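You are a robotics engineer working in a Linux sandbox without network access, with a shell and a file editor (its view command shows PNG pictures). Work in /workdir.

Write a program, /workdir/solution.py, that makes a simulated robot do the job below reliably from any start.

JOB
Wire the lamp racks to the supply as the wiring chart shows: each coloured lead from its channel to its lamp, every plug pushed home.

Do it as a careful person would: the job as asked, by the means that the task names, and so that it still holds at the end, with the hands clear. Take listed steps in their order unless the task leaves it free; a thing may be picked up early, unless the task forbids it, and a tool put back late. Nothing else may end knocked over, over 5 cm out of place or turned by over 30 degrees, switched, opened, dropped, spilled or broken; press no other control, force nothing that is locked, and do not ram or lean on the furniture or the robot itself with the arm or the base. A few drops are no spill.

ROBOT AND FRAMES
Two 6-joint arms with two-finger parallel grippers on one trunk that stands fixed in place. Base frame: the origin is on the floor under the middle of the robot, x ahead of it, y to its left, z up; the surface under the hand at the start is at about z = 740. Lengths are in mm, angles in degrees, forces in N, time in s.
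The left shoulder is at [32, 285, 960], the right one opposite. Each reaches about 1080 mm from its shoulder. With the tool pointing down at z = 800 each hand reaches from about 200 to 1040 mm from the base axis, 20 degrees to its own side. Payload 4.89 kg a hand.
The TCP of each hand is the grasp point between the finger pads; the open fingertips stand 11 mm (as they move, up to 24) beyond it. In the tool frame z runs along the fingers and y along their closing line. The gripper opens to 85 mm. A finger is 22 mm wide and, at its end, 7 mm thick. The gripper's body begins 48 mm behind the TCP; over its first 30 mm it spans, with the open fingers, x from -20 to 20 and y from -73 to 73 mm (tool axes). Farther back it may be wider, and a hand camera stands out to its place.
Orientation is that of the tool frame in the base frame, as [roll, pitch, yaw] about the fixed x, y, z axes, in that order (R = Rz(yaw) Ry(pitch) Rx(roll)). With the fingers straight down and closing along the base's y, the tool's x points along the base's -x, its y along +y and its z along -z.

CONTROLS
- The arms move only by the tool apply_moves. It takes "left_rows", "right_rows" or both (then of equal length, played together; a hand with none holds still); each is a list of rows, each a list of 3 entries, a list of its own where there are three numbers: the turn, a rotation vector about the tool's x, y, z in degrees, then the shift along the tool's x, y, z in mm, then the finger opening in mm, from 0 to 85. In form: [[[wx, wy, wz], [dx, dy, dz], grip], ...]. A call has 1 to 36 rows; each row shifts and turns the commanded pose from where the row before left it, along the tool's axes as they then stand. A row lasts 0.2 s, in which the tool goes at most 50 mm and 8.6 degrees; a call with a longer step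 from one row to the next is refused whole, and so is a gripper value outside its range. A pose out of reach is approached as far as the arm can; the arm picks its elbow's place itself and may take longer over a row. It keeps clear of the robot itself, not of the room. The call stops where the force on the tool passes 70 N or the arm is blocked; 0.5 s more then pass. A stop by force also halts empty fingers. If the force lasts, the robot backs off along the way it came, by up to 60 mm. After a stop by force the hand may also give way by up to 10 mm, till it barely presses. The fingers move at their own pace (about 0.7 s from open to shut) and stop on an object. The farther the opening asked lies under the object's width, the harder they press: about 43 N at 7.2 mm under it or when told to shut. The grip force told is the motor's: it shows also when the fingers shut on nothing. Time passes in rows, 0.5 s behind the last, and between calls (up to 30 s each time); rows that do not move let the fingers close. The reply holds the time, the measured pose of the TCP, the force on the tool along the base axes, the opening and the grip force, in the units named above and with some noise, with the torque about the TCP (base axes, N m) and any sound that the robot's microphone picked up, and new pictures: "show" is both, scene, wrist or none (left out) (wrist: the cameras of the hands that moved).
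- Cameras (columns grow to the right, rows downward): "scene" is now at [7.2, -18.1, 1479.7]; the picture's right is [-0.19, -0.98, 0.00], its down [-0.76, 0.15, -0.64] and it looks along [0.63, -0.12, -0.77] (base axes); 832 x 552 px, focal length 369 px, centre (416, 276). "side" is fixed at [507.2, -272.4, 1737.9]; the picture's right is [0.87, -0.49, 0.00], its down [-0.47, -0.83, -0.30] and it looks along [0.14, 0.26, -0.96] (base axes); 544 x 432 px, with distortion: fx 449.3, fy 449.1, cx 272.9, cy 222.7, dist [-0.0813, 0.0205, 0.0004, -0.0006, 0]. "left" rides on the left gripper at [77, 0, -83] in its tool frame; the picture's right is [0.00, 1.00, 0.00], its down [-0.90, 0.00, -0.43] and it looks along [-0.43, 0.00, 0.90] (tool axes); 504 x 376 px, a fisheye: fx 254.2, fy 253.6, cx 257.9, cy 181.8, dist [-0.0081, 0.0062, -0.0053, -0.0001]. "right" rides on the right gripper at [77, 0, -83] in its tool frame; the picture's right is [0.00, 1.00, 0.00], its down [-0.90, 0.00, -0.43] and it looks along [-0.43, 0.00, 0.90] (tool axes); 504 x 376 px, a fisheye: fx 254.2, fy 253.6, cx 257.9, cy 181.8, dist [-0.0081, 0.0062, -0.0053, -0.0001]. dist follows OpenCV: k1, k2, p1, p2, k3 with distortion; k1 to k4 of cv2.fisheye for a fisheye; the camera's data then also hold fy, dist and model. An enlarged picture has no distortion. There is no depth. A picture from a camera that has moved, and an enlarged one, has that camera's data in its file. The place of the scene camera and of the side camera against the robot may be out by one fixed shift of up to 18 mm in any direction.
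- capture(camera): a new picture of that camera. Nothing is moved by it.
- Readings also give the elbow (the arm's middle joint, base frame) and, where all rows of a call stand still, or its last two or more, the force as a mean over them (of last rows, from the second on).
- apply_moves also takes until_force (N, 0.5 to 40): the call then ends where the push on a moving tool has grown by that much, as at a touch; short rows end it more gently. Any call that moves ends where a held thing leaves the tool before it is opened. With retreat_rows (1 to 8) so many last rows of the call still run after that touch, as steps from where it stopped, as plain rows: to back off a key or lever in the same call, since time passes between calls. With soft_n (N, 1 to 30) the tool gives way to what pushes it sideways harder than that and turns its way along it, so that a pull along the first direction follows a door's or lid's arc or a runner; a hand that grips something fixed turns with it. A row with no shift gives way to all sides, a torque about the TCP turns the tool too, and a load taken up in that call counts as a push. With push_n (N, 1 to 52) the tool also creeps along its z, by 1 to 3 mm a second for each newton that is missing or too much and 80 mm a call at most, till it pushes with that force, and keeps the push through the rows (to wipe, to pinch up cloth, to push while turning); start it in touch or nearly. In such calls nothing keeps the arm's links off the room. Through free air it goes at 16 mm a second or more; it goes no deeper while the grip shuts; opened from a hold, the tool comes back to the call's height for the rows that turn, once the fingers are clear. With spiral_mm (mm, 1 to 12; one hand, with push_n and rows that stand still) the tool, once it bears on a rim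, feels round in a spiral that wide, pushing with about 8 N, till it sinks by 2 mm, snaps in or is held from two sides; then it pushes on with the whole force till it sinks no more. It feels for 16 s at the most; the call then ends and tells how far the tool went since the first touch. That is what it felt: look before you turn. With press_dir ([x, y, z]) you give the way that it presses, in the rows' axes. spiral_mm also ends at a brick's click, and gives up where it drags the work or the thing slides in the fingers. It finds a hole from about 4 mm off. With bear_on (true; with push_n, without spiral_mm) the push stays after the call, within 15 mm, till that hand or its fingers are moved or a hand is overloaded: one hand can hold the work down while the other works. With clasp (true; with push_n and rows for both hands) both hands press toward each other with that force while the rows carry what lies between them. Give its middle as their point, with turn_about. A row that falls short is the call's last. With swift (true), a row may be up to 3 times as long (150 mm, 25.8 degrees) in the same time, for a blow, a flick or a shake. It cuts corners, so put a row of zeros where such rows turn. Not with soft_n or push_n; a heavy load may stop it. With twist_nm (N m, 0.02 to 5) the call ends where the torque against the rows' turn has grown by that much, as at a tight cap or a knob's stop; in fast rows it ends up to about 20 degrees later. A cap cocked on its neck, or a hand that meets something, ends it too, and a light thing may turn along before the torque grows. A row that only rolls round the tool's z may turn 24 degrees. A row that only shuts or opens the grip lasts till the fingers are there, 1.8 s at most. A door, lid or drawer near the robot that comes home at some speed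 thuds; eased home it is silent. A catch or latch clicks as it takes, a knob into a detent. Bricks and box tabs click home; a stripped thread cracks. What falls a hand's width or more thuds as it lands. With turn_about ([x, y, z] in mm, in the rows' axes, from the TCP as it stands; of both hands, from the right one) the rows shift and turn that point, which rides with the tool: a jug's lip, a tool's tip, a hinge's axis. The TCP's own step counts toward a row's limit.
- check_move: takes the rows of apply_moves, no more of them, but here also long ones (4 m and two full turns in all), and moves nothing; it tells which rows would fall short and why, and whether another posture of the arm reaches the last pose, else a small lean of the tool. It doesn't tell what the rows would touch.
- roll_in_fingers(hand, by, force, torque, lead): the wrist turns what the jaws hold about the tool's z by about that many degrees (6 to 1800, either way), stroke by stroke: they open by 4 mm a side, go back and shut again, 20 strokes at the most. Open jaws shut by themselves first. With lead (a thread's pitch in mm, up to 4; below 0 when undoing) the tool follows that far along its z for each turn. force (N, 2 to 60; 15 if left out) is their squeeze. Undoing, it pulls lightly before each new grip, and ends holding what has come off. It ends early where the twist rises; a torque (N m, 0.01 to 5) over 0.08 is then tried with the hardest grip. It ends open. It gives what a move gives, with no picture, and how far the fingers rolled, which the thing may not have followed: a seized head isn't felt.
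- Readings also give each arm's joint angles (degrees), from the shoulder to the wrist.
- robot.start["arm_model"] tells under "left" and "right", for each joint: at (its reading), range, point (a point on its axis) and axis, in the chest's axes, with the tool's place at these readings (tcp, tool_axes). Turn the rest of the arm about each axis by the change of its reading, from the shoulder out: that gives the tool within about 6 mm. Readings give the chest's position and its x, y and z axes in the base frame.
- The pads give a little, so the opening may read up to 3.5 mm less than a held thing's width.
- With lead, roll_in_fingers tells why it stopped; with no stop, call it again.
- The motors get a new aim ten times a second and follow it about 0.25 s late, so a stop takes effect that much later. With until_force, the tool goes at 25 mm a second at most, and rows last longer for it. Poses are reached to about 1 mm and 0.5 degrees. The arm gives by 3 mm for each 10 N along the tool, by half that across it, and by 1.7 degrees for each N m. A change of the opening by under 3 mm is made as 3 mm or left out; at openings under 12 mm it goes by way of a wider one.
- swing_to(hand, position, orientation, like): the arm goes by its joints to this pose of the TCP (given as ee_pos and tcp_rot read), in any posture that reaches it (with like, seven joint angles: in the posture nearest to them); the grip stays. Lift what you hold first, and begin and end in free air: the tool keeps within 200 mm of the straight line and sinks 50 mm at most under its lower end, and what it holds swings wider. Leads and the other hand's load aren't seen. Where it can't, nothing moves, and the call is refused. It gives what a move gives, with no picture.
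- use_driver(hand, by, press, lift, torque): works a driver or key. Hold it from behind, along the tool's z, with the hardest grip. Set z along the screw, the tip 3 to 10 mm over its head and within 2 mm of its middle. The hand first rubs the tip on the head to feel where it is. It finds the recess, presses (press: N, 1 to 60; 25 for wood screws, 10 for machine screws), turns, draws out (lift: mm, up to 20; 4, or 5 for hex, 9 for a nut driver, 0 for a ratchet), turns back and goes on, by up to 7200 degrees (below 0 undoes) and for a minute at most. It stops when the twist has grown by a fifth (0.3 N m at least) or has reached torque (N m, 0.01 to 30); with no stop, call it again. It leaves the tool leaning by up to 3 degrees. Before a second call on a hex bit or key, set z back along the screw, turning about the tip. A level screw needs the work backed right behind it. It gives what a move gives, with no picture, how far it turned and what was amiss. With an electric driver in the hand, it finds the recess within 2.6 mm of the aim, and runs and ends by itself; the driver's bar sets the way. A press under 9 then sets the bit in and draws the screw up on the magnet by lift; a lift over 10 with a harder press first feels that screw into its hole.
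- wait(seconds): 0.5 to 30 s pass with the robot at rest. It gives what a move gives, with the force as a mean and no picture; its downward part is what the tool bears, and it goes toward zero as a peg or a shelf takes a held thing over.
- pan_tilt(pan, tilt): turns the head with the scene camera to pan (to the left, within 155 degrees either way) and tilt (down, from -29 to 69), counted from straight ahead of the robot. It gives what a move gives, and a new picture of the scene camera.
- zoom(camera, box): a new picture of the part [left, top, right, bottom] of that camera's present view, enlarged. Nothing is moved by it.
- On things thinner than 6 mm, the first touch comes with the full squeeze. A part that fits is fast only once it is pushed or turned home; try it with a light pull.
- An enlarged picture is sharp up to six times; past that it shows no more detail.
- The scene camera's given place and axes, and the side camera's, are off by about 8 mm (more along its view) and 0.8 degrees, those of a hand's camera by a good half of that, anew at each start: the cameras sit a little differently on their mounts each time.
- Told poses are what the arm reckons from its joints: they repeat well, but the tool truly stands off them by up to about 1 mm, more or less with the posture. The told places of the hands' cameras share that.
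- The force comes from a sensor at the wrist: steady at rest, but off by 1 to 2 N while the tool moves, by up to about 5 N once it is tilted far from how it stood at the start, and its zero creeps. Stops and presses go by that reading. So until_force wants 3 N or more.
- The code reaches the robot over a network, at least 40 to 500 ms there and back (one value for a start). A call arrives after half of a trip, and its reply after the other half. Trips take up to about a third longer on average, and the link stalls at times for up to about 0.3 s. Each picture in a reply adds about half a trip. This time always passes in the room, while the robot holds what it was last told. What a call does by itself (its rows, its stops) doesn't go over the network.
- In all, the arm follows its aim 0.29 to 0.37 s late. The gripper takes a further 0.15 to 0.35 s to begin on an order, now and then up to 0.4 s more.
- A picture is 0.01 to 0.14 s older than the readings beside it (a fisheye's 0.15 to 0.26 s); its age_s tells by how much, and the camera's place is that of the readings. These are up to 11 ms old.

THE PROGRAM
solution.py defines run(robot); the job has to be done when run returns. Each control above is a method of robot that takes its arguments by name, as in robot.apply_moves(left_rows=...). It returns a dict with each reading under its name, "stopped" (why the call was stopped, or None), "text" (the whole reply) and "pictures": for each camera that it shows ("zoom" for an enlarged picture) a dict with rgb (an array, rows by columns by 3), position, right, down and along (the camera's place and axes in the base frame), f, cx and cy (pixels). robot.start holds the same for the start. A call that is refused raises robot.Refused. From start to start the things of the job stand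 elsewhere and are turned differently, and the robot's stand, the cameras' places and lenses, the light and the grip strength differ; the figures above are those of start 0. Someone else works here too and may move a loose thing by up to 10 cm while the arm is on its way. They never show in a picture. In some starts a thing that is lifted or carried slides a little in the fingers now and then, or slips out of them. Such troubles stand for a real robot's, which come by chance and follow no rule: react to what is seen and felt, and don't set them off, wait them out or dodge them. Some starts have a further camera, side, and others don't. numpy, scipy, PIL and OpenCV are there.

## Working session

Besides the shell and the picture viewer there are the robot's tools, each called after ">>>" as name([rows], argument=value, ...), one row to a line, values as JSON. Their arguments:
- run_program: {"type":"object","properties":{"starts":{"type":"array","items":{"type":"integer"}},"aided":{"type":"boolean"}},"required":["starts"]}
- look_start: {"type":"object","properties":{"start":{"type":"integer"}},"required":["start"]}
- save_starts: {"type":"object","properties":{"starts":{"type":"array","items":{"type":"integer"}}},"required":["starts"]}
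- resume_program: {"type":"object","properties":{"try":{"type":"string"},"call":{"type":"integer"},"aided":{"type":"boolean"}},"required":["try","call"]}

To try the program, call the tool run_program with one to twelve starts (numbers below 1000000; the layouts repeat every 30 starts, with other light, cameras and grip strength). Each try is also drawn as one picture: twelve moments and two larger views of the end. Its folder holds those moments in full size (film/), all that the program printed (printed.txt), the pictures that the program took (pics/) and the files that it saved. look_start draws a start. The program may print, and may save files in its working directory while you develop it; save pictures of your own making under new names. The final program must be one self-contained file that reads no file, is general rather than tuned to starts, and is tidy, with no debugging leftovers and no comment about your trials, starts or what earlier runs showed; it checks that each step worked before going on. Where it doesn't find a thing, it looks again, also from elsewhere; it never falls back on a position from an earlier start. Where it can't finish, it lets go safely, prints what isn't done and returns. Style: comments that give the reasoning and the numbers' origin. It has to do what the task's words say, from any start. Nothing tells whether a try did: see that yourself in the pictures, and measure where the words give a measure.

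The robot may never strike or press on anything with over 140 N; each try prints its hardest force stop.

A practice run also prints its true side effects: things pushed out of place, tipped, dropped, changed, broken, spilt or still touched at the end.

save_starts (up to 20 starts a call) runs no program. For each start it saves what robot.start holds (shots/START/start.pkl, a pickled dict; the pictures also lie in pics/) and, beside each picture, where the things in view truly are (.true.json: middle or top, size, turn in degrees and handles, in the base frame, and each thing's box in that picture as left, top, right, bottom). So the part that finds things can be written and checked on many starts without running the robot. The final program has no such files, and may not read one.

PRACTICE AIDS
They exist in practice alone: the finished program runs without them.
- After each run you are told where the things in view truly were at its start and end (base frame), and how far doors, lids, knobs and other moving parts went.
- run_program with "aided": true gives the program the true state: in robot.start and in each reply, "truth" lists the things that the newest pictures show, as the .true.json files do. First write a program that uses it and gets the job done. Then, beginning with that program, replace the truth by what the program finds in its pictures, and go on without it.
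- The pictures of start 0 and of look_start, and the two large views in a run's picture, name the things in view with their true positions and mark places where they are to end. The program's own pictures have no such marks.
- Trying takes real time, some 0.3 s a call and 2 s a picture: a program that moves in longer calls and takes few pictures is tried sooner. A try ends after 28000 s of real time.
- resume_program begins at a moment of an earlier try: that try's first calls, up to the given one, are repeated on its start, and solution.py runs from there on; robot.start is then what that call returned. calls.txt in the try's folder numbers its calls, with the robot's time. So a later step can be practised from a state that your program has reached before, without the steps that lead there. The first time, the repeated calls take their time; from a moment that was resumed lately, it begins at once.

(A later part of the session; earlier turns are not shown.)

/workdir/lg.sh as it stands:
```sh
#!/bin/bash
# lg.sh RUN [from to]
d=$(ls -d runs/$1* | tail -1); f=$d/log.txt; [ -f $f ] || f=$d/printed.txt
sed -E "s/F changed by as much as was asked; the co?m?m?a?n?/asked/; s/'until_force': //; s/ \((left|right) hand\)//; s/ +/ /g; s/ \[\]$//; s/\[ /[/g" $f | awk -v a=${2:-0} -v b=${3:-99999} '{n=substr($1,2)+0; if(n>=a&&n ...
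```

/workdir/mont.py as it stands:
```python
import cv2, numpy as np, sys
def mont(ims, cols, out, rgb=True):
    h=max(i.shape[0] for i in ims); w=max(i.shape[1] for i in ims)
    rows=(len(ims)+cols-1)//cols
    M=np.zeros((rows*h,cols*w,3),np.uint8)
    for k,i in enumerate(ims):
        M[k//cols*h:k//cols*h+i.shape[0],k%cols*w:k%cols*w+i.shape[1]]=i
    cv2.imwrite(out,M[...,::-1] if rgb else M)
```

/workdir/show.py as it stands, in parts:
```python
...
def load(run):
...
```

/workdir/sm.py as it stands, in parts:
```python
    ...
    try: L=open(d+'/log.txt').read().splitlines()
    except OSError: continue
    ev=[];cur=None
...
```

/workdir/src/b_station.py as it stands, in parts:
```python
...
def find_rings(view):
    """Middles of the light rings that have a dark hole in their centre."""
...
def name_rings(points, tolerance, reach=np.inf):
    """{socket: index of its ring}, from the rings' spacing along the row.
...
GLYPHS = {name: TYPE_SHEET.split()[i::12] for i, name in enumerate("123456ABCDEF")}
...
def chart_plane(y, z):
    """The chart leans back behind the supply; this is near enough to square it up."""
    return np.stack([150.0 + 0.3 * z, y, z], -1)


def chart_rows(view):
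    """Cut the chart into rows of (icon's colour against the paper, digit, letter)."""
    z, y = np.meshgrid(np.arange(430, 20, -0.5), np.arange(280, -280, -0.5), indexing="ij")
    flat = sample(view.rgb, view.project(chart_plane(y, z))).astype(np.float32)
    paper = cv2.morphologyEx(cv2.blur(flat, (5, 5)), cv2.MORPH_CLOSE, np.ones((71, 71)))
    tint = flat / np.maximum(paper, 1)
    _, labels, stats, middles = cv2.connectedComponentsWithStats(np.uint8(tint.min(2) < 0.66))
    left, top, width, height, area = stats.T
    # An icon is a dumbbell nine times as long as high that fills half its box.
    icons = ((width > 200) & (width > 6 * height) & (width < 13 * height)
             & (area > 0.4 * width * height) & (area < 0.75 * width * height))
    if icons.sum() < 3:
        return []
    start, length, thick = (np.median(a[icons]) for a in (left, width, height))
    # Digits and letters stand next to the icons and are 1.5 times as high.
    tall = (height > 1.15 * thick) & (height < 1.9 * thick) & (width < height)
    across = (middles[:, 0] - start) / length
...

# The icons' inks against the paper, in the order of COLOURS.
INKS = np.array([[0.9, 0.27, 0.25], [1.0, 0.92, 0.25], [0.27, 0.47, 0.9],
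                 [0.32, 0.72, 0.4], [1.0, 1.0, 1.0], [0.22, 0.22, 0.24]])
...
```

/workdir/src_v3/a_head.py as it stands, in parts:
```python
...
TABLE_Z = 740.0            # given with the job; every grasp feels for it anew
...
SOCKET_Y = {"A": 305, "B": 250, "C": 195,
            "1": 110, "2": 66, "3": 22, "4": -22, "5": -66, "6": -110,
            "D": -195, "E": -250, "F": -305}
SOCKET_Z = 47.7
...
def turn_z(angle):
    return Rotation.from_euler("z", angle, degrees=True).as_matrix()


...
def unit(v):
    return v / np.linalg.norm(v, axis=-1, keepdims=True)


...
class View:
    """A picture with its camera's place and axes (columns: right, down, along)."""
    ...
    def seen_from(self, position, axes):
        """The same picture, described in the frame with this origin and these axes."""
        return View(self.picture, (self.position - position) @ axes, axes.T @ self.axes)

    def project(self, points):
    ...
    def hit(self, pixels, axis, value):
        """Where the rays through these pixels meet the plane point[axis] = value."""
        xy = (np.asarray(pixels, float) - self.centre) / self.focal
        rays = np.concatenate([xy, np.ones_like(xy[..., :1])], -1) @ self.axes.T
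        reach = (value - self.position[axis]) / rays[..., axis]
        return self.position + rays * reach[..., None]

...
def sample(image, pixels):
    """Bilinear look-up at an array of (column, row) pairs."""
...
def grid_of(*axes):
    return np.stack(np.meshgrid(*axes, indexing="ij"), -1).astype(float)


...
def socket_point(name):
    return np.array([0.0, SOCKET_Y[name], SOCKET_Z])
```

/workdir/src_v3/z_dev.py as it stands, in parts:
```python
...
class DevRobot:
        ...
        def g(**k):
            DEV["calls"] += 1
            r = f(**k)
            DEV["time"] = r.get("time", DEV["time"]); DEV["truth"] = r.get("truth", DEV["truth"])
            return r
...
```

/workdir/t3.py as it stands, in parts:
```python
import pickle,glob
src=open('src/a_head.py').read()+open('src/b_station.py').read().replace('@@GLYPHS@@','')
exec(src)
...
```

```bash
cd /workdir && python3 sm.py 020; ls runs/020_start21/pics | grep png | tr '\n' ' '; cat runs/020_start21/calls.txt | cut -c1-150; python3 - <<'E'
import cv2,glob
from mont import mont
F=sorted(glob.glob('runs/020_start21/pics/*.png'))[4:13]
mont([cv2.resize(cv2.imread(f),(624,414)) for f in F],3,'v/a.png',rgb=False)
E
```

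```text
020_start10 [335|820s] sq (32.1, 33.2) All twelve plugs are home.
    yel2@31:+ yelC@51:+ gre4@73:+ greD@92:+ whiF@115:+ whi5@134:T whi5@147:r+ bla6@172:+ blaE@191:+ bluB@211:T bluB@224:+ red1@243:r+ blu3@263:+ redA@282:T redA@295:Tf redA@308:r+
020_start11 [315|814s] sq (35.2, 36.3) All twelve plugs are home.
    whiF@31:+ whi5@50:+ redA@73:+ red1@93:+ bla6@115:r+u blaE@138:r+ bluB@163:+ blu3@183:+ greD@205:+ gre4@224:+ yel2@244:r yelC@257:+ yel2@276:T yel2@289:+
020_start12 [367|857s] sq (42.3, 43.4) All twelve plugs are home.
    blu3@31:+ bluB@51:+ bla6@73:+ blaE@92:+ whiF@115:+ whi5@134:+ gre4@157:rff redA@179:r+ red1@201:+ yel2@223:+u yelC@245:r+ greD@266:r+ gre4@287:ra gre4@300:Tf gre4@313:ra-Pp
020_start14 [430|954s] sq (37.0, 38.2) All twelve plugs are home.
    yel2@31:+ yelC@51:+ gre4@73:+ greD@92:+ bla6@115:+ blaE@134:+ whiF@157:+ whi5@176:+ red1@196:+ redA@215:Tf bluB@228:-P blu3@255:+ redA@276:Tf redA@291:Tf redA@306:Tf redA@321:Tf redA@336:?Tf redA@351:T redA@364:Th redA@374:T redA@387:+p
020_start18 [450|1154s] sq (28.3, 29.2) All twelve plugs are home.
    whiF@31:+ whi5@50:+ bla6@73:+ blaE@92:h blaE@102:Tf blaE@115:r+ yel2@139:+ yelC@159:-P gre4@189:rff greD@211:ra+ gre4@233:Tf bluB@249:+ blu3@268:+ redA@291:r redA@307:T redA@324:+ red1@343:T red1@356:+ gre4@378:ra gre4@393:T gre4@406:+p
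000_left.png 000_right.png 000_scene.png 000_side.png 004_scene.png 005_zoom.png 006_zoom.png 007_zoom.png 008_scene.png 009_zoom.png 010_zoom.png 011_zoom.png 012_scene.png 013_zoom.png 014_zoom.png 015_zoom.png 016_scene.png 017_zoom.png 018_zoom.png 019_zoom.png 020_scene.png 021_zoom.png 022_zoom.png 023_zoom.png 1 2.9 s apply_moves
2 5.5 s apply_moves
3 7.1 s pan_tilt
4 7.8 s zoom
5 8.7 s zoom
6 9.5 s zoom
7 11.5 s pan_tilt
8 12.4 s zoom
9 13.3 s zoom
10 14.1 s zoom
11 16.2 s pan_tilt
12 17.1 s zoom
13 17.9 s zoom
14 18.7 s zoom
15 21.0 s pan_tilt
16 21.8 s zoom
17 22.6 s zoom
18 23.4 s zoom
19 25.4 s pan_tilt
20 26.2 s zoom
21 27.1 s zoom
22 27.9 s zoomTraceback (most recent call last):
  File "/workdir/sm.py", line 27, in <module>
    print(d[5:],L[-1].split()[0],'sq',(min(sq),max(sq)) if sq else'',open(d+'/printed.txt').read().strip()[-80:]); print('   ',' '.join(''.join(e) for e in ev))
                ~^^^^
IndexError: list index out of range
```

View /workdir/v/a.png

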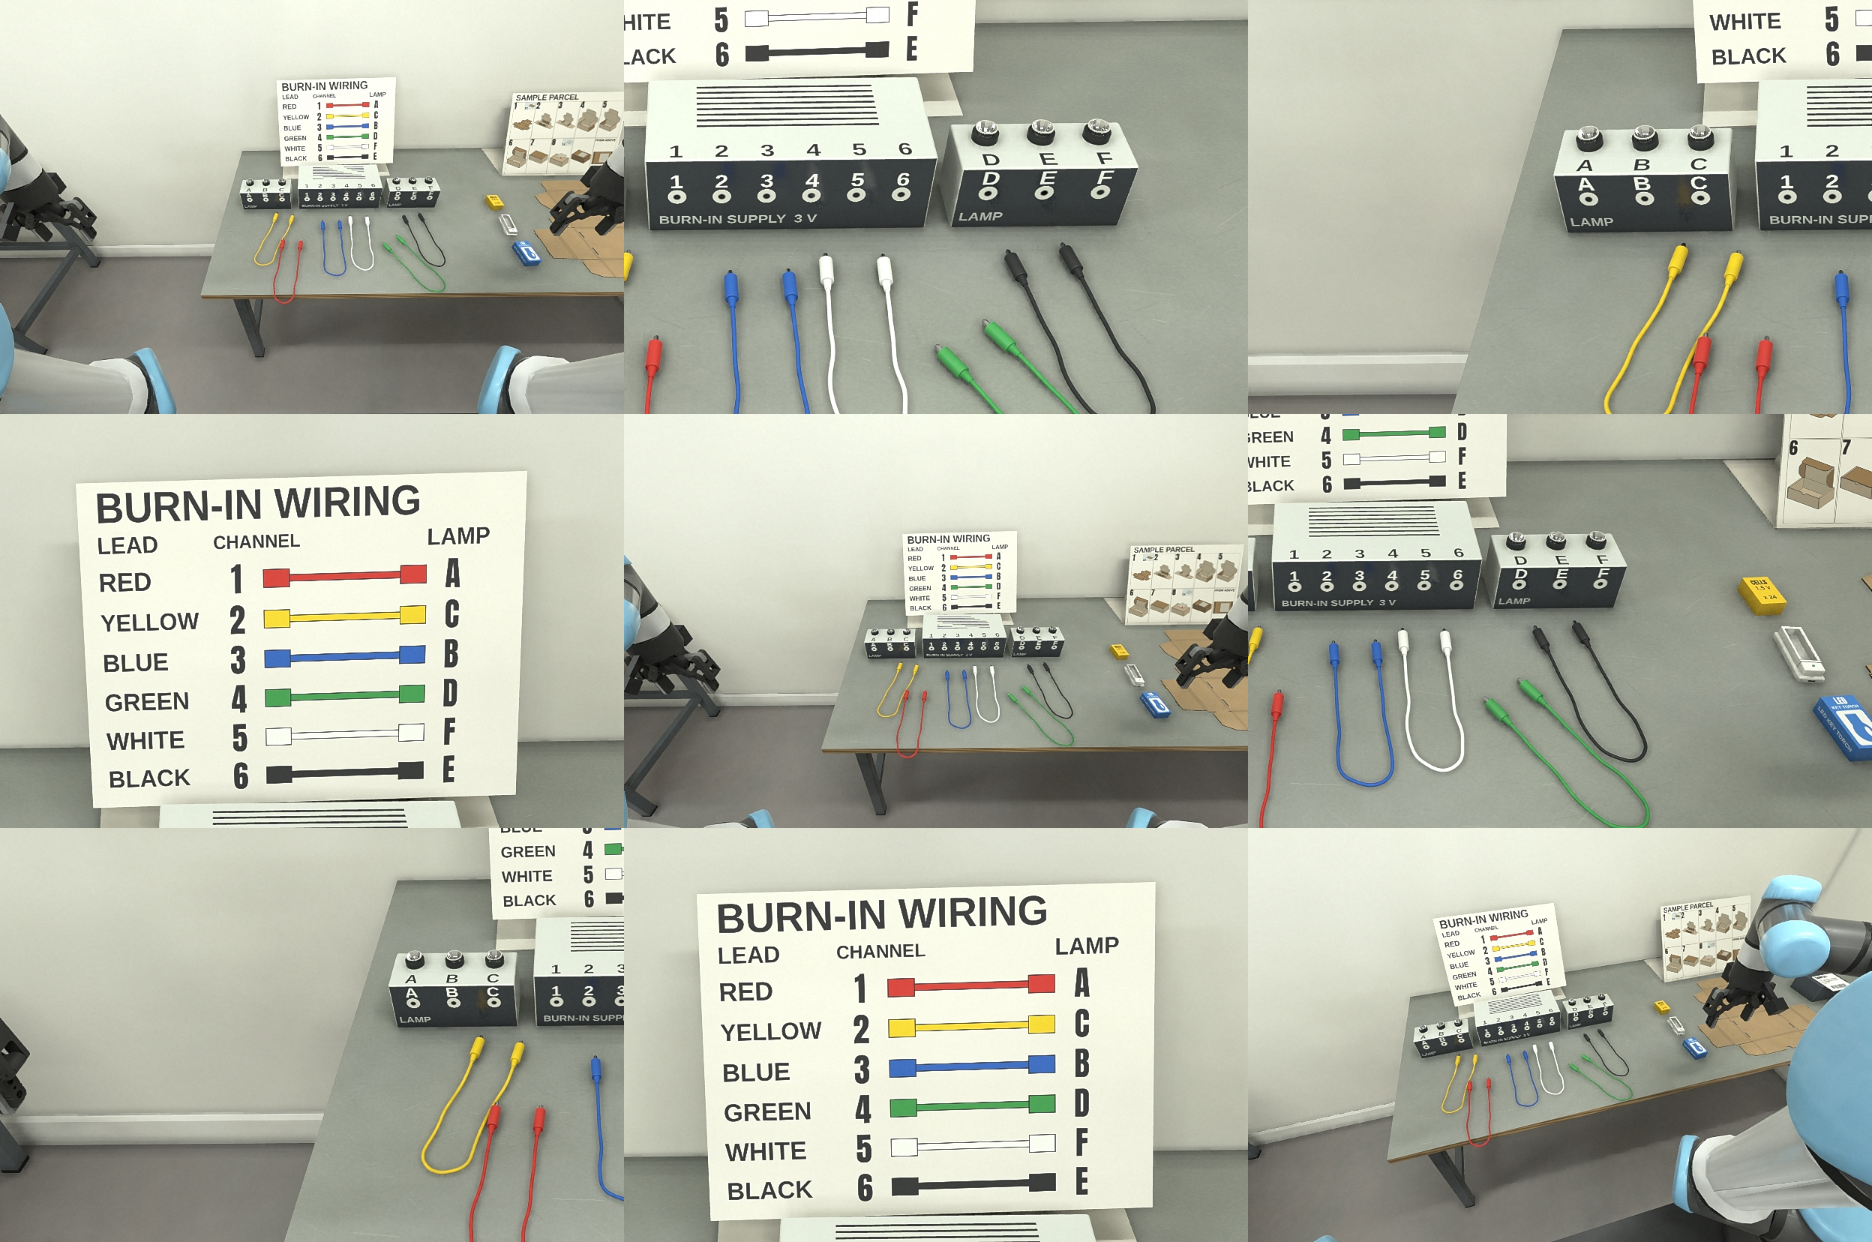

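```bash
cd /workdir && sed -i 's/    except OSError: continue/    except OSError: continue\n    if not L: print(d,"empty"); continue/' sm.py && python3 sm.py 020 | tail -13; cat > t10.py <<'E'
import sys
from show import *
np.set_printoptions(precision=2,suppress=True,linewidth=200)
def pic(f):
    j=json.load(open(f)); j['rgb']=cv2.imread(f[:-4]+'png')[...,::-1]; return View(j)
def chart_views(run):
    F=[f for f in sorted(glob.glob(run+'/pics/*_zoom.json'))[:15] if json.load(open(f))['position'][2]>1400]
    for k in range(0,len(F)-2,3):
        pts=np.vstack([v.hit(find_rings(v),2,TABLE_Z+SOCKET_Z) for v in map(pic,F[k:k+2])])
        r=name_rings(pts,4); step,middle=np.polyfit([SOCKET_Y[n] for n in r], pts[list(r.values()), :2], 1)
        yield pic(F[k+2]).seen_from(np.r_[middle,TABLE_Z],turn_z(np.degrees(np.arctan2(-step[0],step[1]))))
if __name__=='__main__':
  for view in list(chart_views('runs/020_start21'))[:1]:
    print(len(chart_rows(view)))
    z, y = np.meshgrid(np.arange(430, 20, -0.5), np.arange(280, -280, -0.5), indexing="ij")
    flat = sample(view.rgb, view.project(chart_plane(y, z))).astype(np.float32)
    paper = cv2.morphologyEx(cv2.blur(flat, (5, 5)), cv2.MORPH_CLOSE, np.ones((71, 71)))
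    tint = flat / np.maximum(paper, 1)
    _, labels, stats, middles = cv2.connectedComponentsWithStats(np.uint8(tint.min(2) < 0.66))
    for s in stats[stats[:,2]>100]: print(s, s[2]/s[3], s[4]/s[2]/s[3])
    print(stats[(stats[:,3]>30)&(stats[:,2]<60)&(stats[:,1]>250)])
E
python3 t10.py
```

```text
runs/020_start21 empty
020_start23 [353|930s] sq (42.3, 43.0) All twelve plugs are home.
    bla6@29:+ blaE@48:+ yel2@71:+ yelC@91:+ whiF@113:+u whi5@134:+ redA@157:+uf red1@179:r+u gre4@204:rff gre4@226:ra bluB@243:r+ blu3@265:a+ greD@286:r+ gre4@306:a+o+
020_start25 [367|868s] sq (36.1, 37.1) All twelve plugs are home.
    bluB@29:+ blu3@49:+ whiF@71:+ whi5@90:+ redA@113:rff bla6@135:+ blaE@154:+ gre4@177:rff yel2@199:r+ yelC@220:+ redA@242:+ red1@262:T red1@275:+ greD@295:+ gre4@314:a gre4@326:Tf gre4@339:r+
020_start27 [321|792s] sq (40.3, 41.2) All twelve plugs are home.
    bla6@31:-P blaE@58:+ yel2@81:+ yelC@101:+ whiF@123:+ whi5@142:+ bluB@165:+ blu3@185:+ red1@207:+ redA@227:T redA@240:+ greD@260:+ gre4@281:T gre4@294:+
020_start5 [310|812s] sq (41.3, 42.1) All twelve plugs are home.
    whi5@31:+ whiF@50:+ yel2@73:+ yelC@93:+ redA@115:+ red1@135:+ bla6@157:+u blaE@178:+ gre4@201:+ greD@220:r greD@232:Th greD@241:r+ blu3@263:+uf bluB@284:+
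020_start6 [345|812s] sq (34.3, 35.4) All twelve plugs are home.
    whiF@31:+ whi5@50:+ bluB@73:+ blu3@93:+ yel2@115:+ yelC@135:+ greD@157:+ gre4@176:+ bla6@199:+ blaE@218:+ red1@238:+ redA@257:h redA@267:Tf redA@280:ra redA@293:T redA@306:T redA@319:+
020_start9 [413|917s] sq (28.3, 29.1) All twelve plugs are home.
    bluB@31:-P blu3@59:+ whi5@81:-P whiF@108:-P redA@139:-P red1@167:h red1@176:f red1@194:a- gre4@223:h yel2@237:+ yelC@257:+ gre4@277:T gre4@290:+ greD@309:r+ bla6@330:+ blaE@349:+ red1@379:-P
6
[     0      0   1120    820 836476] 1.3658536585365855 0.9107970383275261
[ 474  293  303   37 5680] 8.18918918918919 0.5066452591205067
[ 477  362  304   38 5867] 8.0 0.5078774238227147
[ 479  432  307   39 6060] 7.871794871794871 0.5061388123277374
[ 482  503  309   40 6215] 7.725 0.502831715210356
[ 484  575  312   41 1116] 7.609756097560975 0.08724202626641651
[ 487  649  314   41 6329] 7.658536585365853 0.4916109989125369
[ 509  719  402  101 3084] 3.98019801980198 0.07595684941628492
[ 381  743  386    5 1521] 77.2 0.7880829015544041
[ 381  755  390    5 1551] 78.0 0.7953846153846154
[ 381  767  393    5 1590] 78.6 0.8091603053435115
[611 779 170  41 445] 4.146341463414634 0.06384505021520803
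[[ 812  282   26   50  979]
 [ 416  290   19   49  582]
 [ 210  303   26   32  490]
 [ 241  303   28   31  495]
 [ 176  304   29   31  527]
 [ 815  352   27   50  877]
 [ 415  359   28   51  903]
 [ 819  421   29   51 1078]
 [ 417  430   27   51  937]
 [ 238  443   28   32  462]
 [ 271  442   26   32  488]
 [ 177  444   28   32  598]
 [ 210  444   24   31  287]
 [ 824  493   29   51 1097]
 [ 419  501   28   51  985]
 [ 307  513   28   32  523]
 [ 213  515   29   32  555]
 [ 246  514   27   32  486]
 [ 276  514   27   32  482]
 [ 176  516   31   32  511]
 [ 833  565   21   52  755]
 [ 422  573   27   53 1046]
 [ 222  587   29   34  530]
 [ 257  587    7   33  230]
 [ 267  586   28   33  339]
 [ 299  586   27   33  541]
 [ 175  588   44   33  748]
 [ 981  612   12   33  124]
 [ 837  637   25   54  882]
 [ 424  647   28   53 1110]
 [ 307  659   30   34  473]
 [ 239  661   30   33  458]
 [ 272  660   31   33  433]
 [ 178  662   28   33  606]
 [ 211  662   25   33  301]
 [ 934  717   31   63  935]
 [ 152  735    5   33   75]]
```

```bash
cd /workdir && cat > t11.py <<'E'
from t10 import *
def diag(view):
    rows=chart_rows(view)
    if len(rows)!=6: return 'rows %d'%len(rows)
    tints,digits,letters=zip(*rows)
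    apart=np.linalg.norm(np.array(tints)[:,None]-INKS,axis=2); o,c=linear_sum_assignment(apart)
    out=[round(apart[o,c].max(),2)]
    def vector(cells):
        cells = cv2.GaussianBlur(np.float32(cells), (0, 0), 0.5).ravel(); return unit(cells - cells.mean())
    for cuts,names in((digits,'123456'),(letters,'ABCDEF')):
        shapes = [vector([[c == "#" for c in row] for row in GLYPHS[name]]) for name in names]
        seen = [vector(cv2.resize(np.float32(cut), (7, 11), interpolation=cv2.INTER_AREA)) for cut in cuts]
        L=np.array(seen)@np.array(shapes).T; r,k=linear_sum_assignment(-L)
        out+=[''.join(names[i] for i in k),L[r,k]]
    return out
for run in sorted(glob.glob('runs/0[12][0189]_*')):
    try:
        for v in chart_views(run): print(run[5:],*np.atleast_1d(np.array(diag(v),object)))
    except Exception as e: print(run,e)
v=next(chart_views('runs/020_start21')); R=chart_rows(v)
mont([np.dstack([np.uint8(cv2.resize(np.float32(r[k]),None,fx=3,fy=3,interpolation=0)*255)]*3) for k in(1,2) for r in R],12,'v/a.png')
E
python3 t11.py
```

```text
010_start0 0.08 123456 [0.91 0.95 0.94 0.95 0.91 0.93] ACBDFE [0.83 0.85 0.83 0.87 0.93 0.81]
011_start0 0.08 123456 [0.91 0.95 0.94 0.95 0.91 0.93] ACBDFE [0.83 0.85 0.83 0.87 0.93 0.81]
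011_start15 0.12 123456 [0.93 0.91 0.92 0.94 0.9  0.94] ACBDFE [0.8  0.87 0.81 0.85 0.86 0.78]
011_start4 0.17 123456 [0.93 0.93 0.96 0.92 0.89 0.85] ACBDFE [0.88 0.94 0.93 0.93 0.93 0.95]
018_start1 0.07 123456 [0.91 0.9  0.93 0.88 0.86 0.86] ACBDFE [0.87 0.96 0.94 0.96 0.97 0.9 ]
018_start2 0.08 123456 [0.93 0.94 0.95 0.91 0.89 0.95] ACBDFE [0.79 0.89 0.81 0.96 0.97 0.92]
018_start4 0.17 123456 [0.94 0.93 0.96 0.89 0.89 0.85] ACBDFE [0.88 0.94 0.93 0.94 0.93 0.95]
019_start10 0.08 123456 [0.93 0.94 0.92 0.94 0.91 0.9 ] ACBDFE [0.89 0.92 0.86 0.95 0.96 0.88]
019_start13 0.08 123456 [0.95 0.93 0.94 0.93 0.89 0.91] ACBDFE [0.88 0.93 0.91 0.93 0.97 0.88]
019_start16 0.07 123456 [0.93 0.95 0.92 0.92 0.91 0.88] ACBDFE [0.89 0.91 0.9  0.95 0.97 0.91]
019_start17 0.08 123456 [0.91 0.94 0.94 0.95 0.89 0.88] ACBDFE [0.84 0.89 0.86 0.76 0.96 0.89]
019_start26 0.08 123456 [0.93 0.95 0.95 0.92 0.91 0.91] ACBDFE [0.88 0.89 0.89 0.96 0.99 0.85]
019_start28 0.08 123456 [0.94 0.95 0.95 0.91 0.9  0.91] ACBDFE [0.87 0.91 0.84 0.9  0.97 0.85]
020_start10 0.08 123456 [0.97 0.94 0.93 0.94 0.94 0.89] ACBDFE [0.89 0.9  0.87 0.93 0.97 0.86]
020_start11 0.07 123456 [0.94 0.92 0.94 0.92 0.9  0.94] ACBDFE [0.9  0.92 0.93 0.95 0.95 0.92]
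020_start12 0.08 123456 [0.94 0.96 0.96 0.95 0.91 0.94] ACBDFE [0.86 0.92 0.9  0.92 0.97 0.87]
020_start14 0.08 123456 [0.96 0.94 0.96 0.93 0.9  0.92] ACBDFE [0.87 0.92 0.92 0.95 0.97 0.87]
020_start18 0.09 123456 [0.91 0.94 0.94 0.95 0.92 0.95] ACBDFE [0.85 0.91 0.87 0.92 0.94 0.87]
020_start21 0.08 123456 [0.9  0.91 0.94 0.92 0.88 0.89] ACBDFE [0.58 0.84 0.61 0.68 0.93 0.75]
020_start21 0.08 123456 [0.9  0.95 0.94 0.95 0.93 0.92] ACBDFE [0.5  0.84 0.71 0.7  0.86 0.75]
020_start21 0.09 123456 [0.91 0.93 0.93 0.96 0.89 0.88] ACBDFE [0.6  0.84 0.63 0.77 0.92 0.77]
020_start21 0.09 123456 [0.85 0.92 0.92 0.95 0.88 0.89] ACBDFE [0.49 0.84 0.69 0.72 0.84 0.69]
020_start21 0.08 123456 [0.89 0.93 0.93 0.94 0.87 0.87] ACBDFE [0.6  0.85 0.74 0.78 0.9  0.78]
020_start23 0.07 123456 [0.91 0.95 0.91 0.95 0.94 0.92] ACBDFE [0.77 0.91 0.81 0.86 0.95 0.87]
020_start25 0.07 123456 [0.95 0.94 0.94 0.91 0.91 0.95] ACBDFE [0.85 0.89 0.9  0.93 0.95 0.9 ]
020_start27 0.08 123456 [0.96 0.93 0.94 0.94 0.9  0.93] ACBDFE [0.85 0.91 0.87 0.94 0.98 0.86]
020_start5 0.07 123456 [0.96 0.92 0.95 0.94 0.86 0.9 ] ACBDFE [0.83 0.9  0.8  0.94 0.95 0.82]
020_start6 0.07 123456 [0.88 0.9  0.91 0.94 0.9  0.91] ACBDFE [0.76 0.86 0.82 0.76 0.87 0.81]
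020_start9 0.08 123456 [0.95 0.92 0.93 0.94 0.93 0.92] ACBDFE [0.75 0.91 0.81 0.91 0.97 0.8 ]
```

View /workdir/v/a.png

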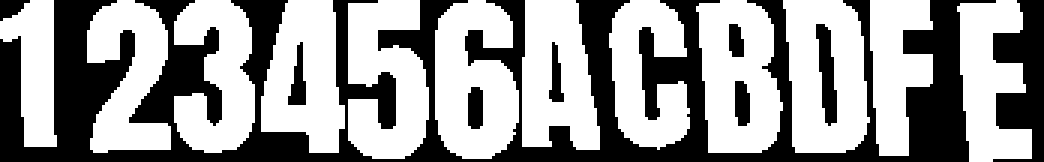

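```bash
cd /workdir && python3 - <<'E'
s=open('src/b_station.py').read()
old=s[s.index('    # An icon is a dumbbell'):s.index('# The icons\' inks')]
new='''    # An icon is a flat dumbbell whose area is a sixteenth of its length squared.
    icons = (width > 200) & (width > 4 * height) & (np.abs(16 * area / width ** 2 - 1) < 0.3)
    if icons.sum() < 3:
        return []
    start, length = np.median(left[icons]), np.median(width[icons])
    # Digits and letters stand next to the icons and are a sixth of that length high.
    tall = (np.abs(6 * height / length - 1) < 0.25) & (width < height)
    across, level = (middles[:, 0] - start) / length, top + height / 2
    pairs = [(digit, letter)
             for digit in np.nonzero(tall & (across > -0.27) & (across < -0.05))[0]
             for letter in np.nonzero(tall & (across > 1.05) & (across < 1.3))[0]
             if abs(level[digit] - level[letter]) < 0.11 * length]
    if len(pairs) < 3:
        return []
    # Seen askew, the glyphs lean as their column does.
    slants = [np.polyfit(level[column], (left + width / 2)[column], 1)[0]
              for column in np.transpose(pairs)]

    def cut(i, slant):
        shear = np.array([[1, -slant, slant * level[i]], [0, 1, 0]])
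        glyph = cv2.warpAffine(np.uint8(labels == i), shear, labels.shape[::-1])
        x, y, w, h = cv2.boundingRect(glyph)
        return glyph[y:y + h, x:x + w]

    rows = []
    for pair in pairs:
        blocks = [[start + share * length, np.interp(share, (-0.15, 1.15), level[list(pair)])]
                  for share in (0.08, 0.92)]
        rows.append((sample(cv2.blur(tint, (7, 7)), blocks).mean(0), *map(cut, pair, slants)))
    return rows


'''
open('src/b_station.py','w').write(s.replace(old,new))
E
sed -i "s#runs/0\[12\]\[0189\]_\*#runs/0[12][01289]_*#" t11.py; python3 t11.py | awk '{print}' | cut -c1-130
```

```text
010_start0 0.08 123456 [0.91 0.95 0.94 0.95 0.91 0.93] ACBDFE [0.91 0.87 0.89 0.94 0.96 0.91]
011_start0 0.08 123456 [0.91 0.95 0.94 0.95 0.91 0.93] ACBDFE [0.91 0.87 0.89 0.94 0.96 0.91]
011_start15 0.12 123456 [0.93 0.91 0.92 0.94 0.9  0.94] ACBDFE [0.9  0.9  0.88 0.94 0.95 0.9 ]
011_start4 0.17 123456 [0.88 0.95 0.96 0.93 0.9  0.87] ACBDFE [0.88 0.94 0.93 0.93 0.93 0.95]
018_start1 0.07 123456 [0.91 0.95 0.93 0.93 0.91 0.88] ACBDFE [0.87 0.96 0.94 0.96 0.97 0.9 ]
018_start2 0.08 123456 [0.93 0.94 0.95 0.91 0.89 0.95] ACBDFE [0.9  0.9  0.92 0.96 0.96 0.94]
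018_start4 0.17 123456 [0.88 0.96 0.96 0.93 0.9  0.87] ACBDFE [0.88 0.94 0.93 0.94 0.93 0.95]
019_start10 0.08 123456 [0.93 0.94 0.92 0.94 0.91 0.9 ] ACBDFE [0.88 0.93 0.87 0.95 0.95 0.9 ]
019_start13 0.08 123456 [0.93 0.94 0.94 0.94 0.9  0.92] ACBDFE [0.88 0.93 0.91 0.93 0.97 0.88]
019_start16 0.07 123456 [0.86 0.95 0.92 0.94 0.92 0.9 ] ACBDFE [0.89 0.91 0.9  0.95 0.97 0.91]
019_start17 0.08 123456 [0.91 0.94 0.94 0.95 0.89 0.88] ACBDFE [0.88 0.88 0.88 0.94 0.95 0.91]
019_start26 0.08 123456 [0.93 0.96 0.95 0.92 0.91 0.91] ACBDFE [0.88 0.89 0.89 0.96 0.99 0.85]
019_start28 0.08 123456 [0.94 0.95 0.95 0.91 0.9  0.91] ACBDFE [0.88 0.92 0.85 0.91 0.97 0.88]
020_start10 0.08 123456 [0.97 0.94 0.93 0.94 0.94 0.89] ACBDFE [0.89 0.91 0.83 0.93 0.96 0.84]
020_start11 0.07 123456 [0.92 0.94 0.94 0.93 0.92 0.96] ACBDFE [0.9  0.92 0.93 0.95 0.95 0.92]
020_start12 0.08 123456 [0.94 0.96 0.96 0.95 0.91 0.94] ACBDFE [0.88 0.93 0.9  0.92 0.95 0.89]
020_start14 0.08 123456 [0.96 0.94 0.96 0.93 0.9  0.92] ACBDFE [0.87 0.92 0.87 0.96 0.96 0.88]
020_start18 0.09 123456 [0.91 0.94 0.94 0.95 0.92 0.95] ACBDFE [0.9  0.92 0.89 0.93 0.96 0.95]
020_start21 0.08 123456 [0.91 0.92 0.94 0.91 0.89 0.88] ACBDFE [0.89 0.92 0.92 0.91 0.96 0.88]
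020_start21 0.08 123456 [0.92 0.95 0.95 0.95 0.93 0.91] ACBDFE [0.91 0.92 0.91 0.97 0.97 0.89]
020_start21 0.09 123456 [0.93 0.93 0.93 0.95 0.89 0.88] ACBDFE [0.85 0.92 0.85 0.89 0.94 0.9 ]
020_start21 0.09 123456 [0.94 0.93 0.93 0.93 0.87 0.89] ACBDFE [0.9  0.92 0.89 0.94 0.94 0.92]
020_start21 0.08 123456 [0.96 0.93 0.94 0.91 0.87 0.86] ACBDFE [0.87 0.9  0.92 0.94 0.95 0.82]
020_start23 0.07 123456 [0.91 0.95 0.91 0.95 0.94 0.92] ACBDFE [0.9  0.93 0.89 0.9  0.93 0.87]
020_start25 0.07 123456 [0.95 0.94 0.94 0.91 0.91 0.95] ACBDFE [0.85 0.89 0.9  0.93 0.95 0.9 ]
020_start27 0.08 123456 [0.96 0.93 0.94 0.94 0.9  0.93] ACBDFE [0.89 0.92 0.88 0.91 0.96 0.87]
020_start5 0.07 123456 [0.96 0.92 0.95 0.94 0.86 0.9 ] ACBDFE [0.89 0.92 0.89 0.91 0.97 0.91]
020_start6 0.07 123456 [0.89 0.9  0.91 0.94 0.9  0.91] ACBDFE [0.9  0.89 0.9  0.93 0.97 0.92]
020_start9 0.08 123456 [0.95 0.92 0.93 0.94 0.93 0.92] ACBDFE [0.89 0.92 0.83 0.92 0.96 0.89]
```

```bash
cd /workdir && ./lg.sh 020_start12 313 370 | grep -v option; echo; ./lg.sh 020_start14 400 440| grep -v option; echo; ./lg.sh 020_start18 420 460| grep -v option; echo;  ./lg.sh 020_start23 306 360| grep -v option
```

```text
[313|732s] ===== green 4
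[315|735s] close [-82.4 -35.9 6.5] 38.82 [1.0, 0.68]
[315|735s] grips [(10, 12, 15), (14, 12, 25), (18, 12, 35), (20, 22, 15)] tows [29, 31, 36] tries 2
[319|744s] touch 0.27 lean 12 run_in 35 cost 32.2
[322|748s] down [-82.2 -35.8 5.8] 38.48 -3.39 0.55
[322|748s] down again [-88.1 -43.7 6.3] 48.83 -0.27 0.63
[324|752s] grip 12.9 42.9
[328|760s] before [-9.4 0. 21.9] moved [-2.5 -0.1 -1. ] 0.36 -2.89 0.55 hole [0. 0.1 0. ] 0.94
[330|767s] move r [-27.1 -21.4 68.7] aim [-15.3 -21.8 68.1] F [-3.3 -1.2 1.9] op 12.9 ASTRAY {29.89} st 22: asked
[330|767s] pushed 29.89 [12.2 0.1 1.6] [-3.3 -1.2 1.9] False
[332|768s] before [-6.8 -0.1 22.4] moved [3.9 -0.1 -0.8] -0.36 -7.99 0.55 hole [0. 5.1 -1.4] 0.48
[332|768s] stalled [12.7 0.2 -3. ]
[334|771s] press [6.9 0.1 -0.7] 1.06 -5.93 0.92
[338|781s] move r [-39.7 -21.3 59.1] aim [-16.1 -22. 62.6] F [-4.5 -1.2 3.1] op 8.1 ASTRAY {40} st 21: asked ['heard: snap']
[338|781s] pressed [-39.7 -21.3 59.1] [-4.5 -1.2 3.1] True
[343|797s] check A -0.46 0 2 1.0 hole 0.51
[343|797s] check B -0.38 0 3 1.0 hole 0.47
[343|797s] check C -0.45 0 2 1.0 hole 0.16
[345|801s] check 1 -0.02 -1 2 1.0 hole 0.52
[345|801s] check 2 0.39 2 2 1.0 hole 0.01
[345|801s] check 3 0.11 -1 2 1.0 hole 0.51
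[348|809s] check 4 -0.15 0 2 1.0 hole 0.52
[348|809s] check 5 0.97 0 1 1.0 hole 0.07
[348|809s] check 6 0.24 0 1 1.0 hole 0.45
[350|812s] check D 0.96 0 2 1.0 hole 0.53
[350|812s] check E 1.03 -1 2 1.0 hole 0.47
[350|812s] check F 1.76 -2 1 1.0 hole 0.08
[350|812s] press [8.2 -0.2 0. ] -2.31 1.1 1.0
[355|826s] move r [-43.3 -304.4 62. ] aim [-15. -305. 62.6] F [-3.2 -0.9 2.1] op 7.5 ASTRAY {40} st 15: asked
[355|826s] pressed [-43.3 -304.4 62. ] [-3.2 -0.9 2.1] False
[360|842s] check A -0.64 0 2 1.0 hole 0.52
[360|842s] check B -0.51 0 2 1.0 hole 0.48
[360|842s] check C -0.47 0 1 1.0 hole 0.17
[362|845s] check 1 -0.08 -1 2 1.0 hole 0.51
[362|845s] check 2 0.32 2 2 1.0 hole 0.08
[362|845s] check 3 -0.02 0 2 1.0 hole 0.5
[365|854s] check 4 -0.22 -1 2 1.0 hole 0.54
[365|854s] check 5 0.82 0 2 1.0 hole 0.06
[365|854s] check 6 0.13 0 2 1.0 hole 0.46
[367|857s] check D 0.65 0 3 1.0 hole 0.52
[367|857s] check E 0.76 -1 1 1.0 hole 0.47
[367|857s] check F -0.15 0 0 0.87 hole 0.11

[400|876s] before [-3.6 0. 20.7] moved [0. 0.1 0.1] 0.42 -1.1 0.79 hole [0. -0.1 -0.5] 0.93
[402|883s] move l [-21.7 304.5 67.7] aim [-12.2 304.8 67.5] F [-4. 0.3 0.4] op 12.7 ASTRAY {26.39} st 23: asked ['heard: snap']
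[402|883s] pushed 26.39 [13.3 -0.5 -0.3] [-4. 0.3 0.4] True
[406|895s] check A 0.03 0 2 1.0 hole 0.55
[406|895s] check B -0.11 1 3 1.0 hole 0.45
[406|895s] check C 1.62 0 3 1.0 hole 0.53
[406|895s] press [8.4 -0. 0. ] 0.31 2.68 1.0
[411|908s] move l [-42.8 194.7 60.8] aim [-14.9 194.7 60.6] F [-5. -0.2 0.2] op 7.1 ASTRAY {40} st 16: asked
[411|908s] pressed [-42.8 194.7 60.8] [-5. -0.2 0.2] False
[415|921s] check 1 0.13 0 2 1.0 hole 0.53
[415|921s] check 2 0.11 0 2 1.0 hole 0.08
[415|921s] check 3 0.12 -1 3 1.0 hole 0.5
[418|929s] check 4 0.36 0 1 1.0 hole 0.51
[418|929s] check 5 -0.51 0 1 0.89 hole 0.01
[418|929s] check 6 0.43 0 1 1.0 hole 0.47
[420|932s] check D 0.66 0 1 1.0 hole 0.53
[420|932s] check E 0.83 0 1 1.0 hole 0.49
[420|932s] check F 0.88 -1 0 1.0 hole 0.09
[423|940s] check A -0.1 0 3 1.0 hole 0.53
[423|940s] check B -0.19 1 3 1.0 hole 0.46
[423|940s] check C -0.3 1 2 1.0 hole 0.16
[425|943s] check 1 0.07 0 2 1.0 hole 0.53
[425|943s] check 2 0.05 0 2 1.0 hole 0.03
[425|943s] check 3 0.03 -1 2 1.0 hole 0.49
[428|951s] check 4 -0.48 0 1 1.0 hole 0.52
[428|951s] check 5 -1.32 0 0 0.89 hole -0.02
[428|951s] check 6 -0.52 0 1 1.0 hole 0.47
[430|954s] check D 0.58 0 1 1.0 hole 0.53
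[430|954s] check E 0.81 0 0 1.0 hole 0.48
[430|954s] check F 0.9 -1 0 1.0 hole 0.07

[421|1073s] move r [-23.8 -22. 64.5] aim [-16.5 -22. 64.6] F [0.9 -0.5 -1.2] op 12.8 ASTRAY {20.229999999999997} st 22: asked ['heard: snap']
[421|1073s] pushed 20.23 [13.7 0.2 -1.3] [0.9 -0.5 -1.2] True
[426|1090s] check A -0.51 0 1 1.0 hole 0.51
[426|1090s] check B -0.01 3 2 1.0 hole 0.45
[426|1090s] check C -0.48 0 1 1.0 hole 0.17
[428|1094s] check 1 -0.4 0 2 1.0 hole 0.48
[428|1094s] check 2 -0.14 -1 2 1.0 hole 0.01
[428|1094s] check 3 -0.42 -2 3 1.0 hole 0.49
[431|1103s] check 4 -0.36 0 2 1.0 hole 0.53
[431|1103s] check 5 0.39 1 0 1.0 hole -0.04
[431|1103s] check 6 0.19 2 0 1.0 hole 0.45
[433|1107s] check D 0.15 -1 2 1.0 hole 0.54
[433|1107s] check E 2.03 -2 3 0.97 hole 0.43
[433|1107s] press [7.9 -0.3 0.1] -2.37 3.24 0.97
[438|1121s] move r [-40.8 -250.3 60.7] aim [-15.2 -250. 62.6] F [-2.7 0.9 -1.2] op 8.0 ASTRAY {40} st 17: asked
[438|1121s] pressed [-40.8 -250.3 60.7] [-2.7 0.9 -1.2] False
[443|1138s] check A -0.52 0 1 1.0 hole 0.51
[443|1138s] check B -0.02 3 2 1.0 hole 0.45
[443|1138s] check C -0.43 0 1 1.0 hole 0.2
[445|1142s] check 1 -0.48 0 2 1.0 hole 0.48
[445|1142s] check 2 -0.29 -1 2 1.0 hole -0.02
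[445|1142s] check 3 -0.27 -2 2 1.0 hole 0.49
[448|1151s] check 4 -0.35 0 2 1.0 hole 0.52
[448|1151s] check 5 0.53 1 0 1.0 hole -0.05
[448|1151s] check 6 0.28 1 0 1.0 hole 0.44
[450|1154s] check D 0.45 -1 2 1.0 hole 0.54
[450|1154s] check E 0.76 -3 1 1.0 hole 0.45
[450|1154s] check F 1.43 -3 0 1.0 hole 0.06

[306|805s] ===== green 4
[308|808s] close [-82.5 -37.3 6.5] 43.98 [1.0, 0.68]
[308|808s] grips [(2, 12, 0), (6, 12, 15), (10, 12, 25), (12, 22, 0)] tows [34, 34, 37] tries 1
[312|818s] touch 0.52 lean 12 run_in 0 cost 2.2
[314|820s] down [-82.5 -37.4 6.8] 44.0 -4.66 0.54
[314|820s] down again [-81.5 -38.5 6.4] 43.45 -0.11 0.68
[316|824s] grip 12.8 42.7
[320|833s] before [-3.7 0. 20.8] moved [2.2 -0.2 -0.1] 0.12 -7.08 0.74 hole [0. -0.1 -0.5] 0.93
[322|841s] move r [-23.5 -21.9 65.1] aim [-15.5 -21.9 66.5] F [-15.6 1. -1.7] op 12.8 ASTRAY {30.0} ['heard: snap']
[322|841s] pushed 30.0 [16.5 0.6 -1.8] [-15.6 1. -1.7] True
[324|852s] move r [-65.6 -22.6 242.2] aim [-70. -21.9 240. ] F [2. 0.6 -0.9] op 20.4 ASTRAY {5}
[327|859s] check A 1.01 -2 2 1.0 hole 0.53
[327|859s] check B 0.69 0 2 1.0 hole 0.46
[327|859s] check C 0.74 1 2 1.0 hole 0.21
[329|862s] check 1 -0.26 0 2 1.0 hole 0.51
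[329|862s] check 2 -0.2 0 2 1.0 hole 0.02
[329|862s] check 3 -0.14 0 2 1.0 hole 0.5
[332|872s] check 4 0.47 0 -1 1.0 hole 0.52
[332|872s] check 5 0.75 1 1 1.0 hole 0.05
[332|872s] check 6 4.35 -5 0 0.95 hole 0.41
[336|884s] move r [-41.9 -110.5 62.7] aim [-41.4 -110. 63.9] F [2. 0.3 -0.1] op 12.8 {7.0} ['heard: pop']
[337|884s] before [-3.9 0. 17.4] moved [-1.5 -0.3 -0.3] -0.15 1.25 0.61 hole [0. -0.2 -0.5] 0.93
[339|892s] move r [-20.1 -109.6 65.2] aim [-8.6 -109.8 64.9] F [-2.7 0.2 1.7] op 12.8 ASTRAY {29.82} st 23: asked ['heard: snap']
[339|892s] pushed 29.82 [12.1 0.9 1.2] [-2.7 0.2 1.7] True
[343|904s] check D 0.03 0 2 1.0 hole 0.54
[343|904s] check E 0.31 -1 1 1.0 hole 0.47
[343|904s] check F 0.83 -2 1 1.0 hole -0.01
[346|913s] check A 1.05 -2 1 1.0 hole 0.51
[346|913s] check B 0.81 0 3 1.0 hole 0.46
[346|913s] check C 1.01 0 2 1.0 hole 0.28
[348|916s] check 1 0.16 0 2 1.0 hole 0.52
[348|916s] check 2 0.14 0 2 1.0 hole 0.02
[348|916s] check 3 0.11 0 2 1.0 hole 0.5
[351|926s] check 4 0.67 0 0 1.0 hole 0.49
[351|926s] check 5 0.88 1 2 1.0 hole 0.04
[351|926s] check 6 0.31 0 1 1.0 hole 0.47
[353|930s] check D 0.25 0 1 1.0 hole 0.51
[353|930s] check E 0.35 -1 1 1.0 hole 0.48
[353|930s] check F 0.84 -1 1 1.0 hole 0.02
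```

```bash
cd /workdir
python3 - <<'E'
import json,glob,pickle
f=glob.glob('shots/0/pics/*scene.true.json')[0]; print(open(f).read()[:700])
V=pickle.load(open('runs/010_start0/views.pkl','rb')); print([t for t in V[-1]['truth']][:4])
E
python3 - <<'E'
from show import *
ims=[]
def crop(d,s):
    v=d['view']; g=grid_of(np.arange(12,-45,-.15),np.arange(20,-20,-.15))
    # level plane through the socket's axis
    P=np.concatenate([g,np.zeros_like(g[...,:1])],-1)+socket_point(s)
    im=sample(v.rgb,v.project(P)).copy(); cv2.putText(im,f"{d['call']} {s}",(4,16),0,.55,(255,255,0),2); return im
for r,calls,s in(('020_start14',(406,423),'C'),('020_start18',(433,450),'E'),('020_start12',(350,367),'F'),('020_start23',(332,351),'6'),('020_start23',(332,351),'5'),('020_start23',(327,346),'A'),('020_start14',(418,428),'5')):
    V={d['call']:d for d in load('runs/'+r)}
    ims+=[crop(V[c],s) for c in calls]
mont(ims,7,'v/a.png')
E
```

```text
{"time_s": 0.0, "things": [{"name": "red lead", "centre": [582.0, 110.0, 745.0], "corners": [[679.0, 127.0, 746.0], [510.0, 134.0, 746.0], [505.0, 101.0, 745.0], [665.0, 74.0, 747.0]], "top_z": 747.0, "box": [306, 266, 333, 325]}, {"name": "red plug", "centre": [700.0, 126.0, 746.0], "size": [13.0, 13.0, 48.0], "yaw": -92.0, "tilt": 90, "foot_top_z": [740.0, 753.0], "box": [309, 253, 314, 267]}, {"name": "red plug", "centre": [687.0, 71.0, 747.0], "size": [13.0, 13.0, 48.0], "yaw": -100.0, "tilt": 89, "foot_top_z": [740.0, 754.0], "box": [330, 253, 336, 267]}, {"name": "yellow lead", "centre": [532.0, 176.0, 743.0], "corners": [[625.0, 191.0, 746.0], [600.0, 241.0, 746.0], [459.0, 162.0, 742
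[{'name': 'red lead', 'centre': [671.0, 122.0, 766.0], 'corners': [[744.0, 40.0, 788.0], [744.0, 234.0, 788.0], [619.0, 128.0, 745.0], [618.0, 83.0, 746.0]], 'top_z': 788.0}, {'name': 'red plug', 'centre': [766.0, 235.0, 788.0], 'size': [13.0, 13.0, 48.0], 'yaw': -89.0, 'tilt': 91, 'foot_top_z': [780.0, 795.0]}, {'name': 'red plug', 'centre': [766.0, 40.0, 788.0], 'size': [13.0, 13.0, 48.0], 'yaw': -90.0, 'tilt': 91, 'foot_top_z': [781.0, 795.0]}, {'name': 'yellow lead', 'centre': [675.0, 46.0, 774.0], 'corners': [[744.0, -4.0, 787.0], [744.0, 125.0, 788.0], [617.0, 36.0, 742.0], [617.0, 13.0, 760.0]], 'top_z': 788.0}]
```

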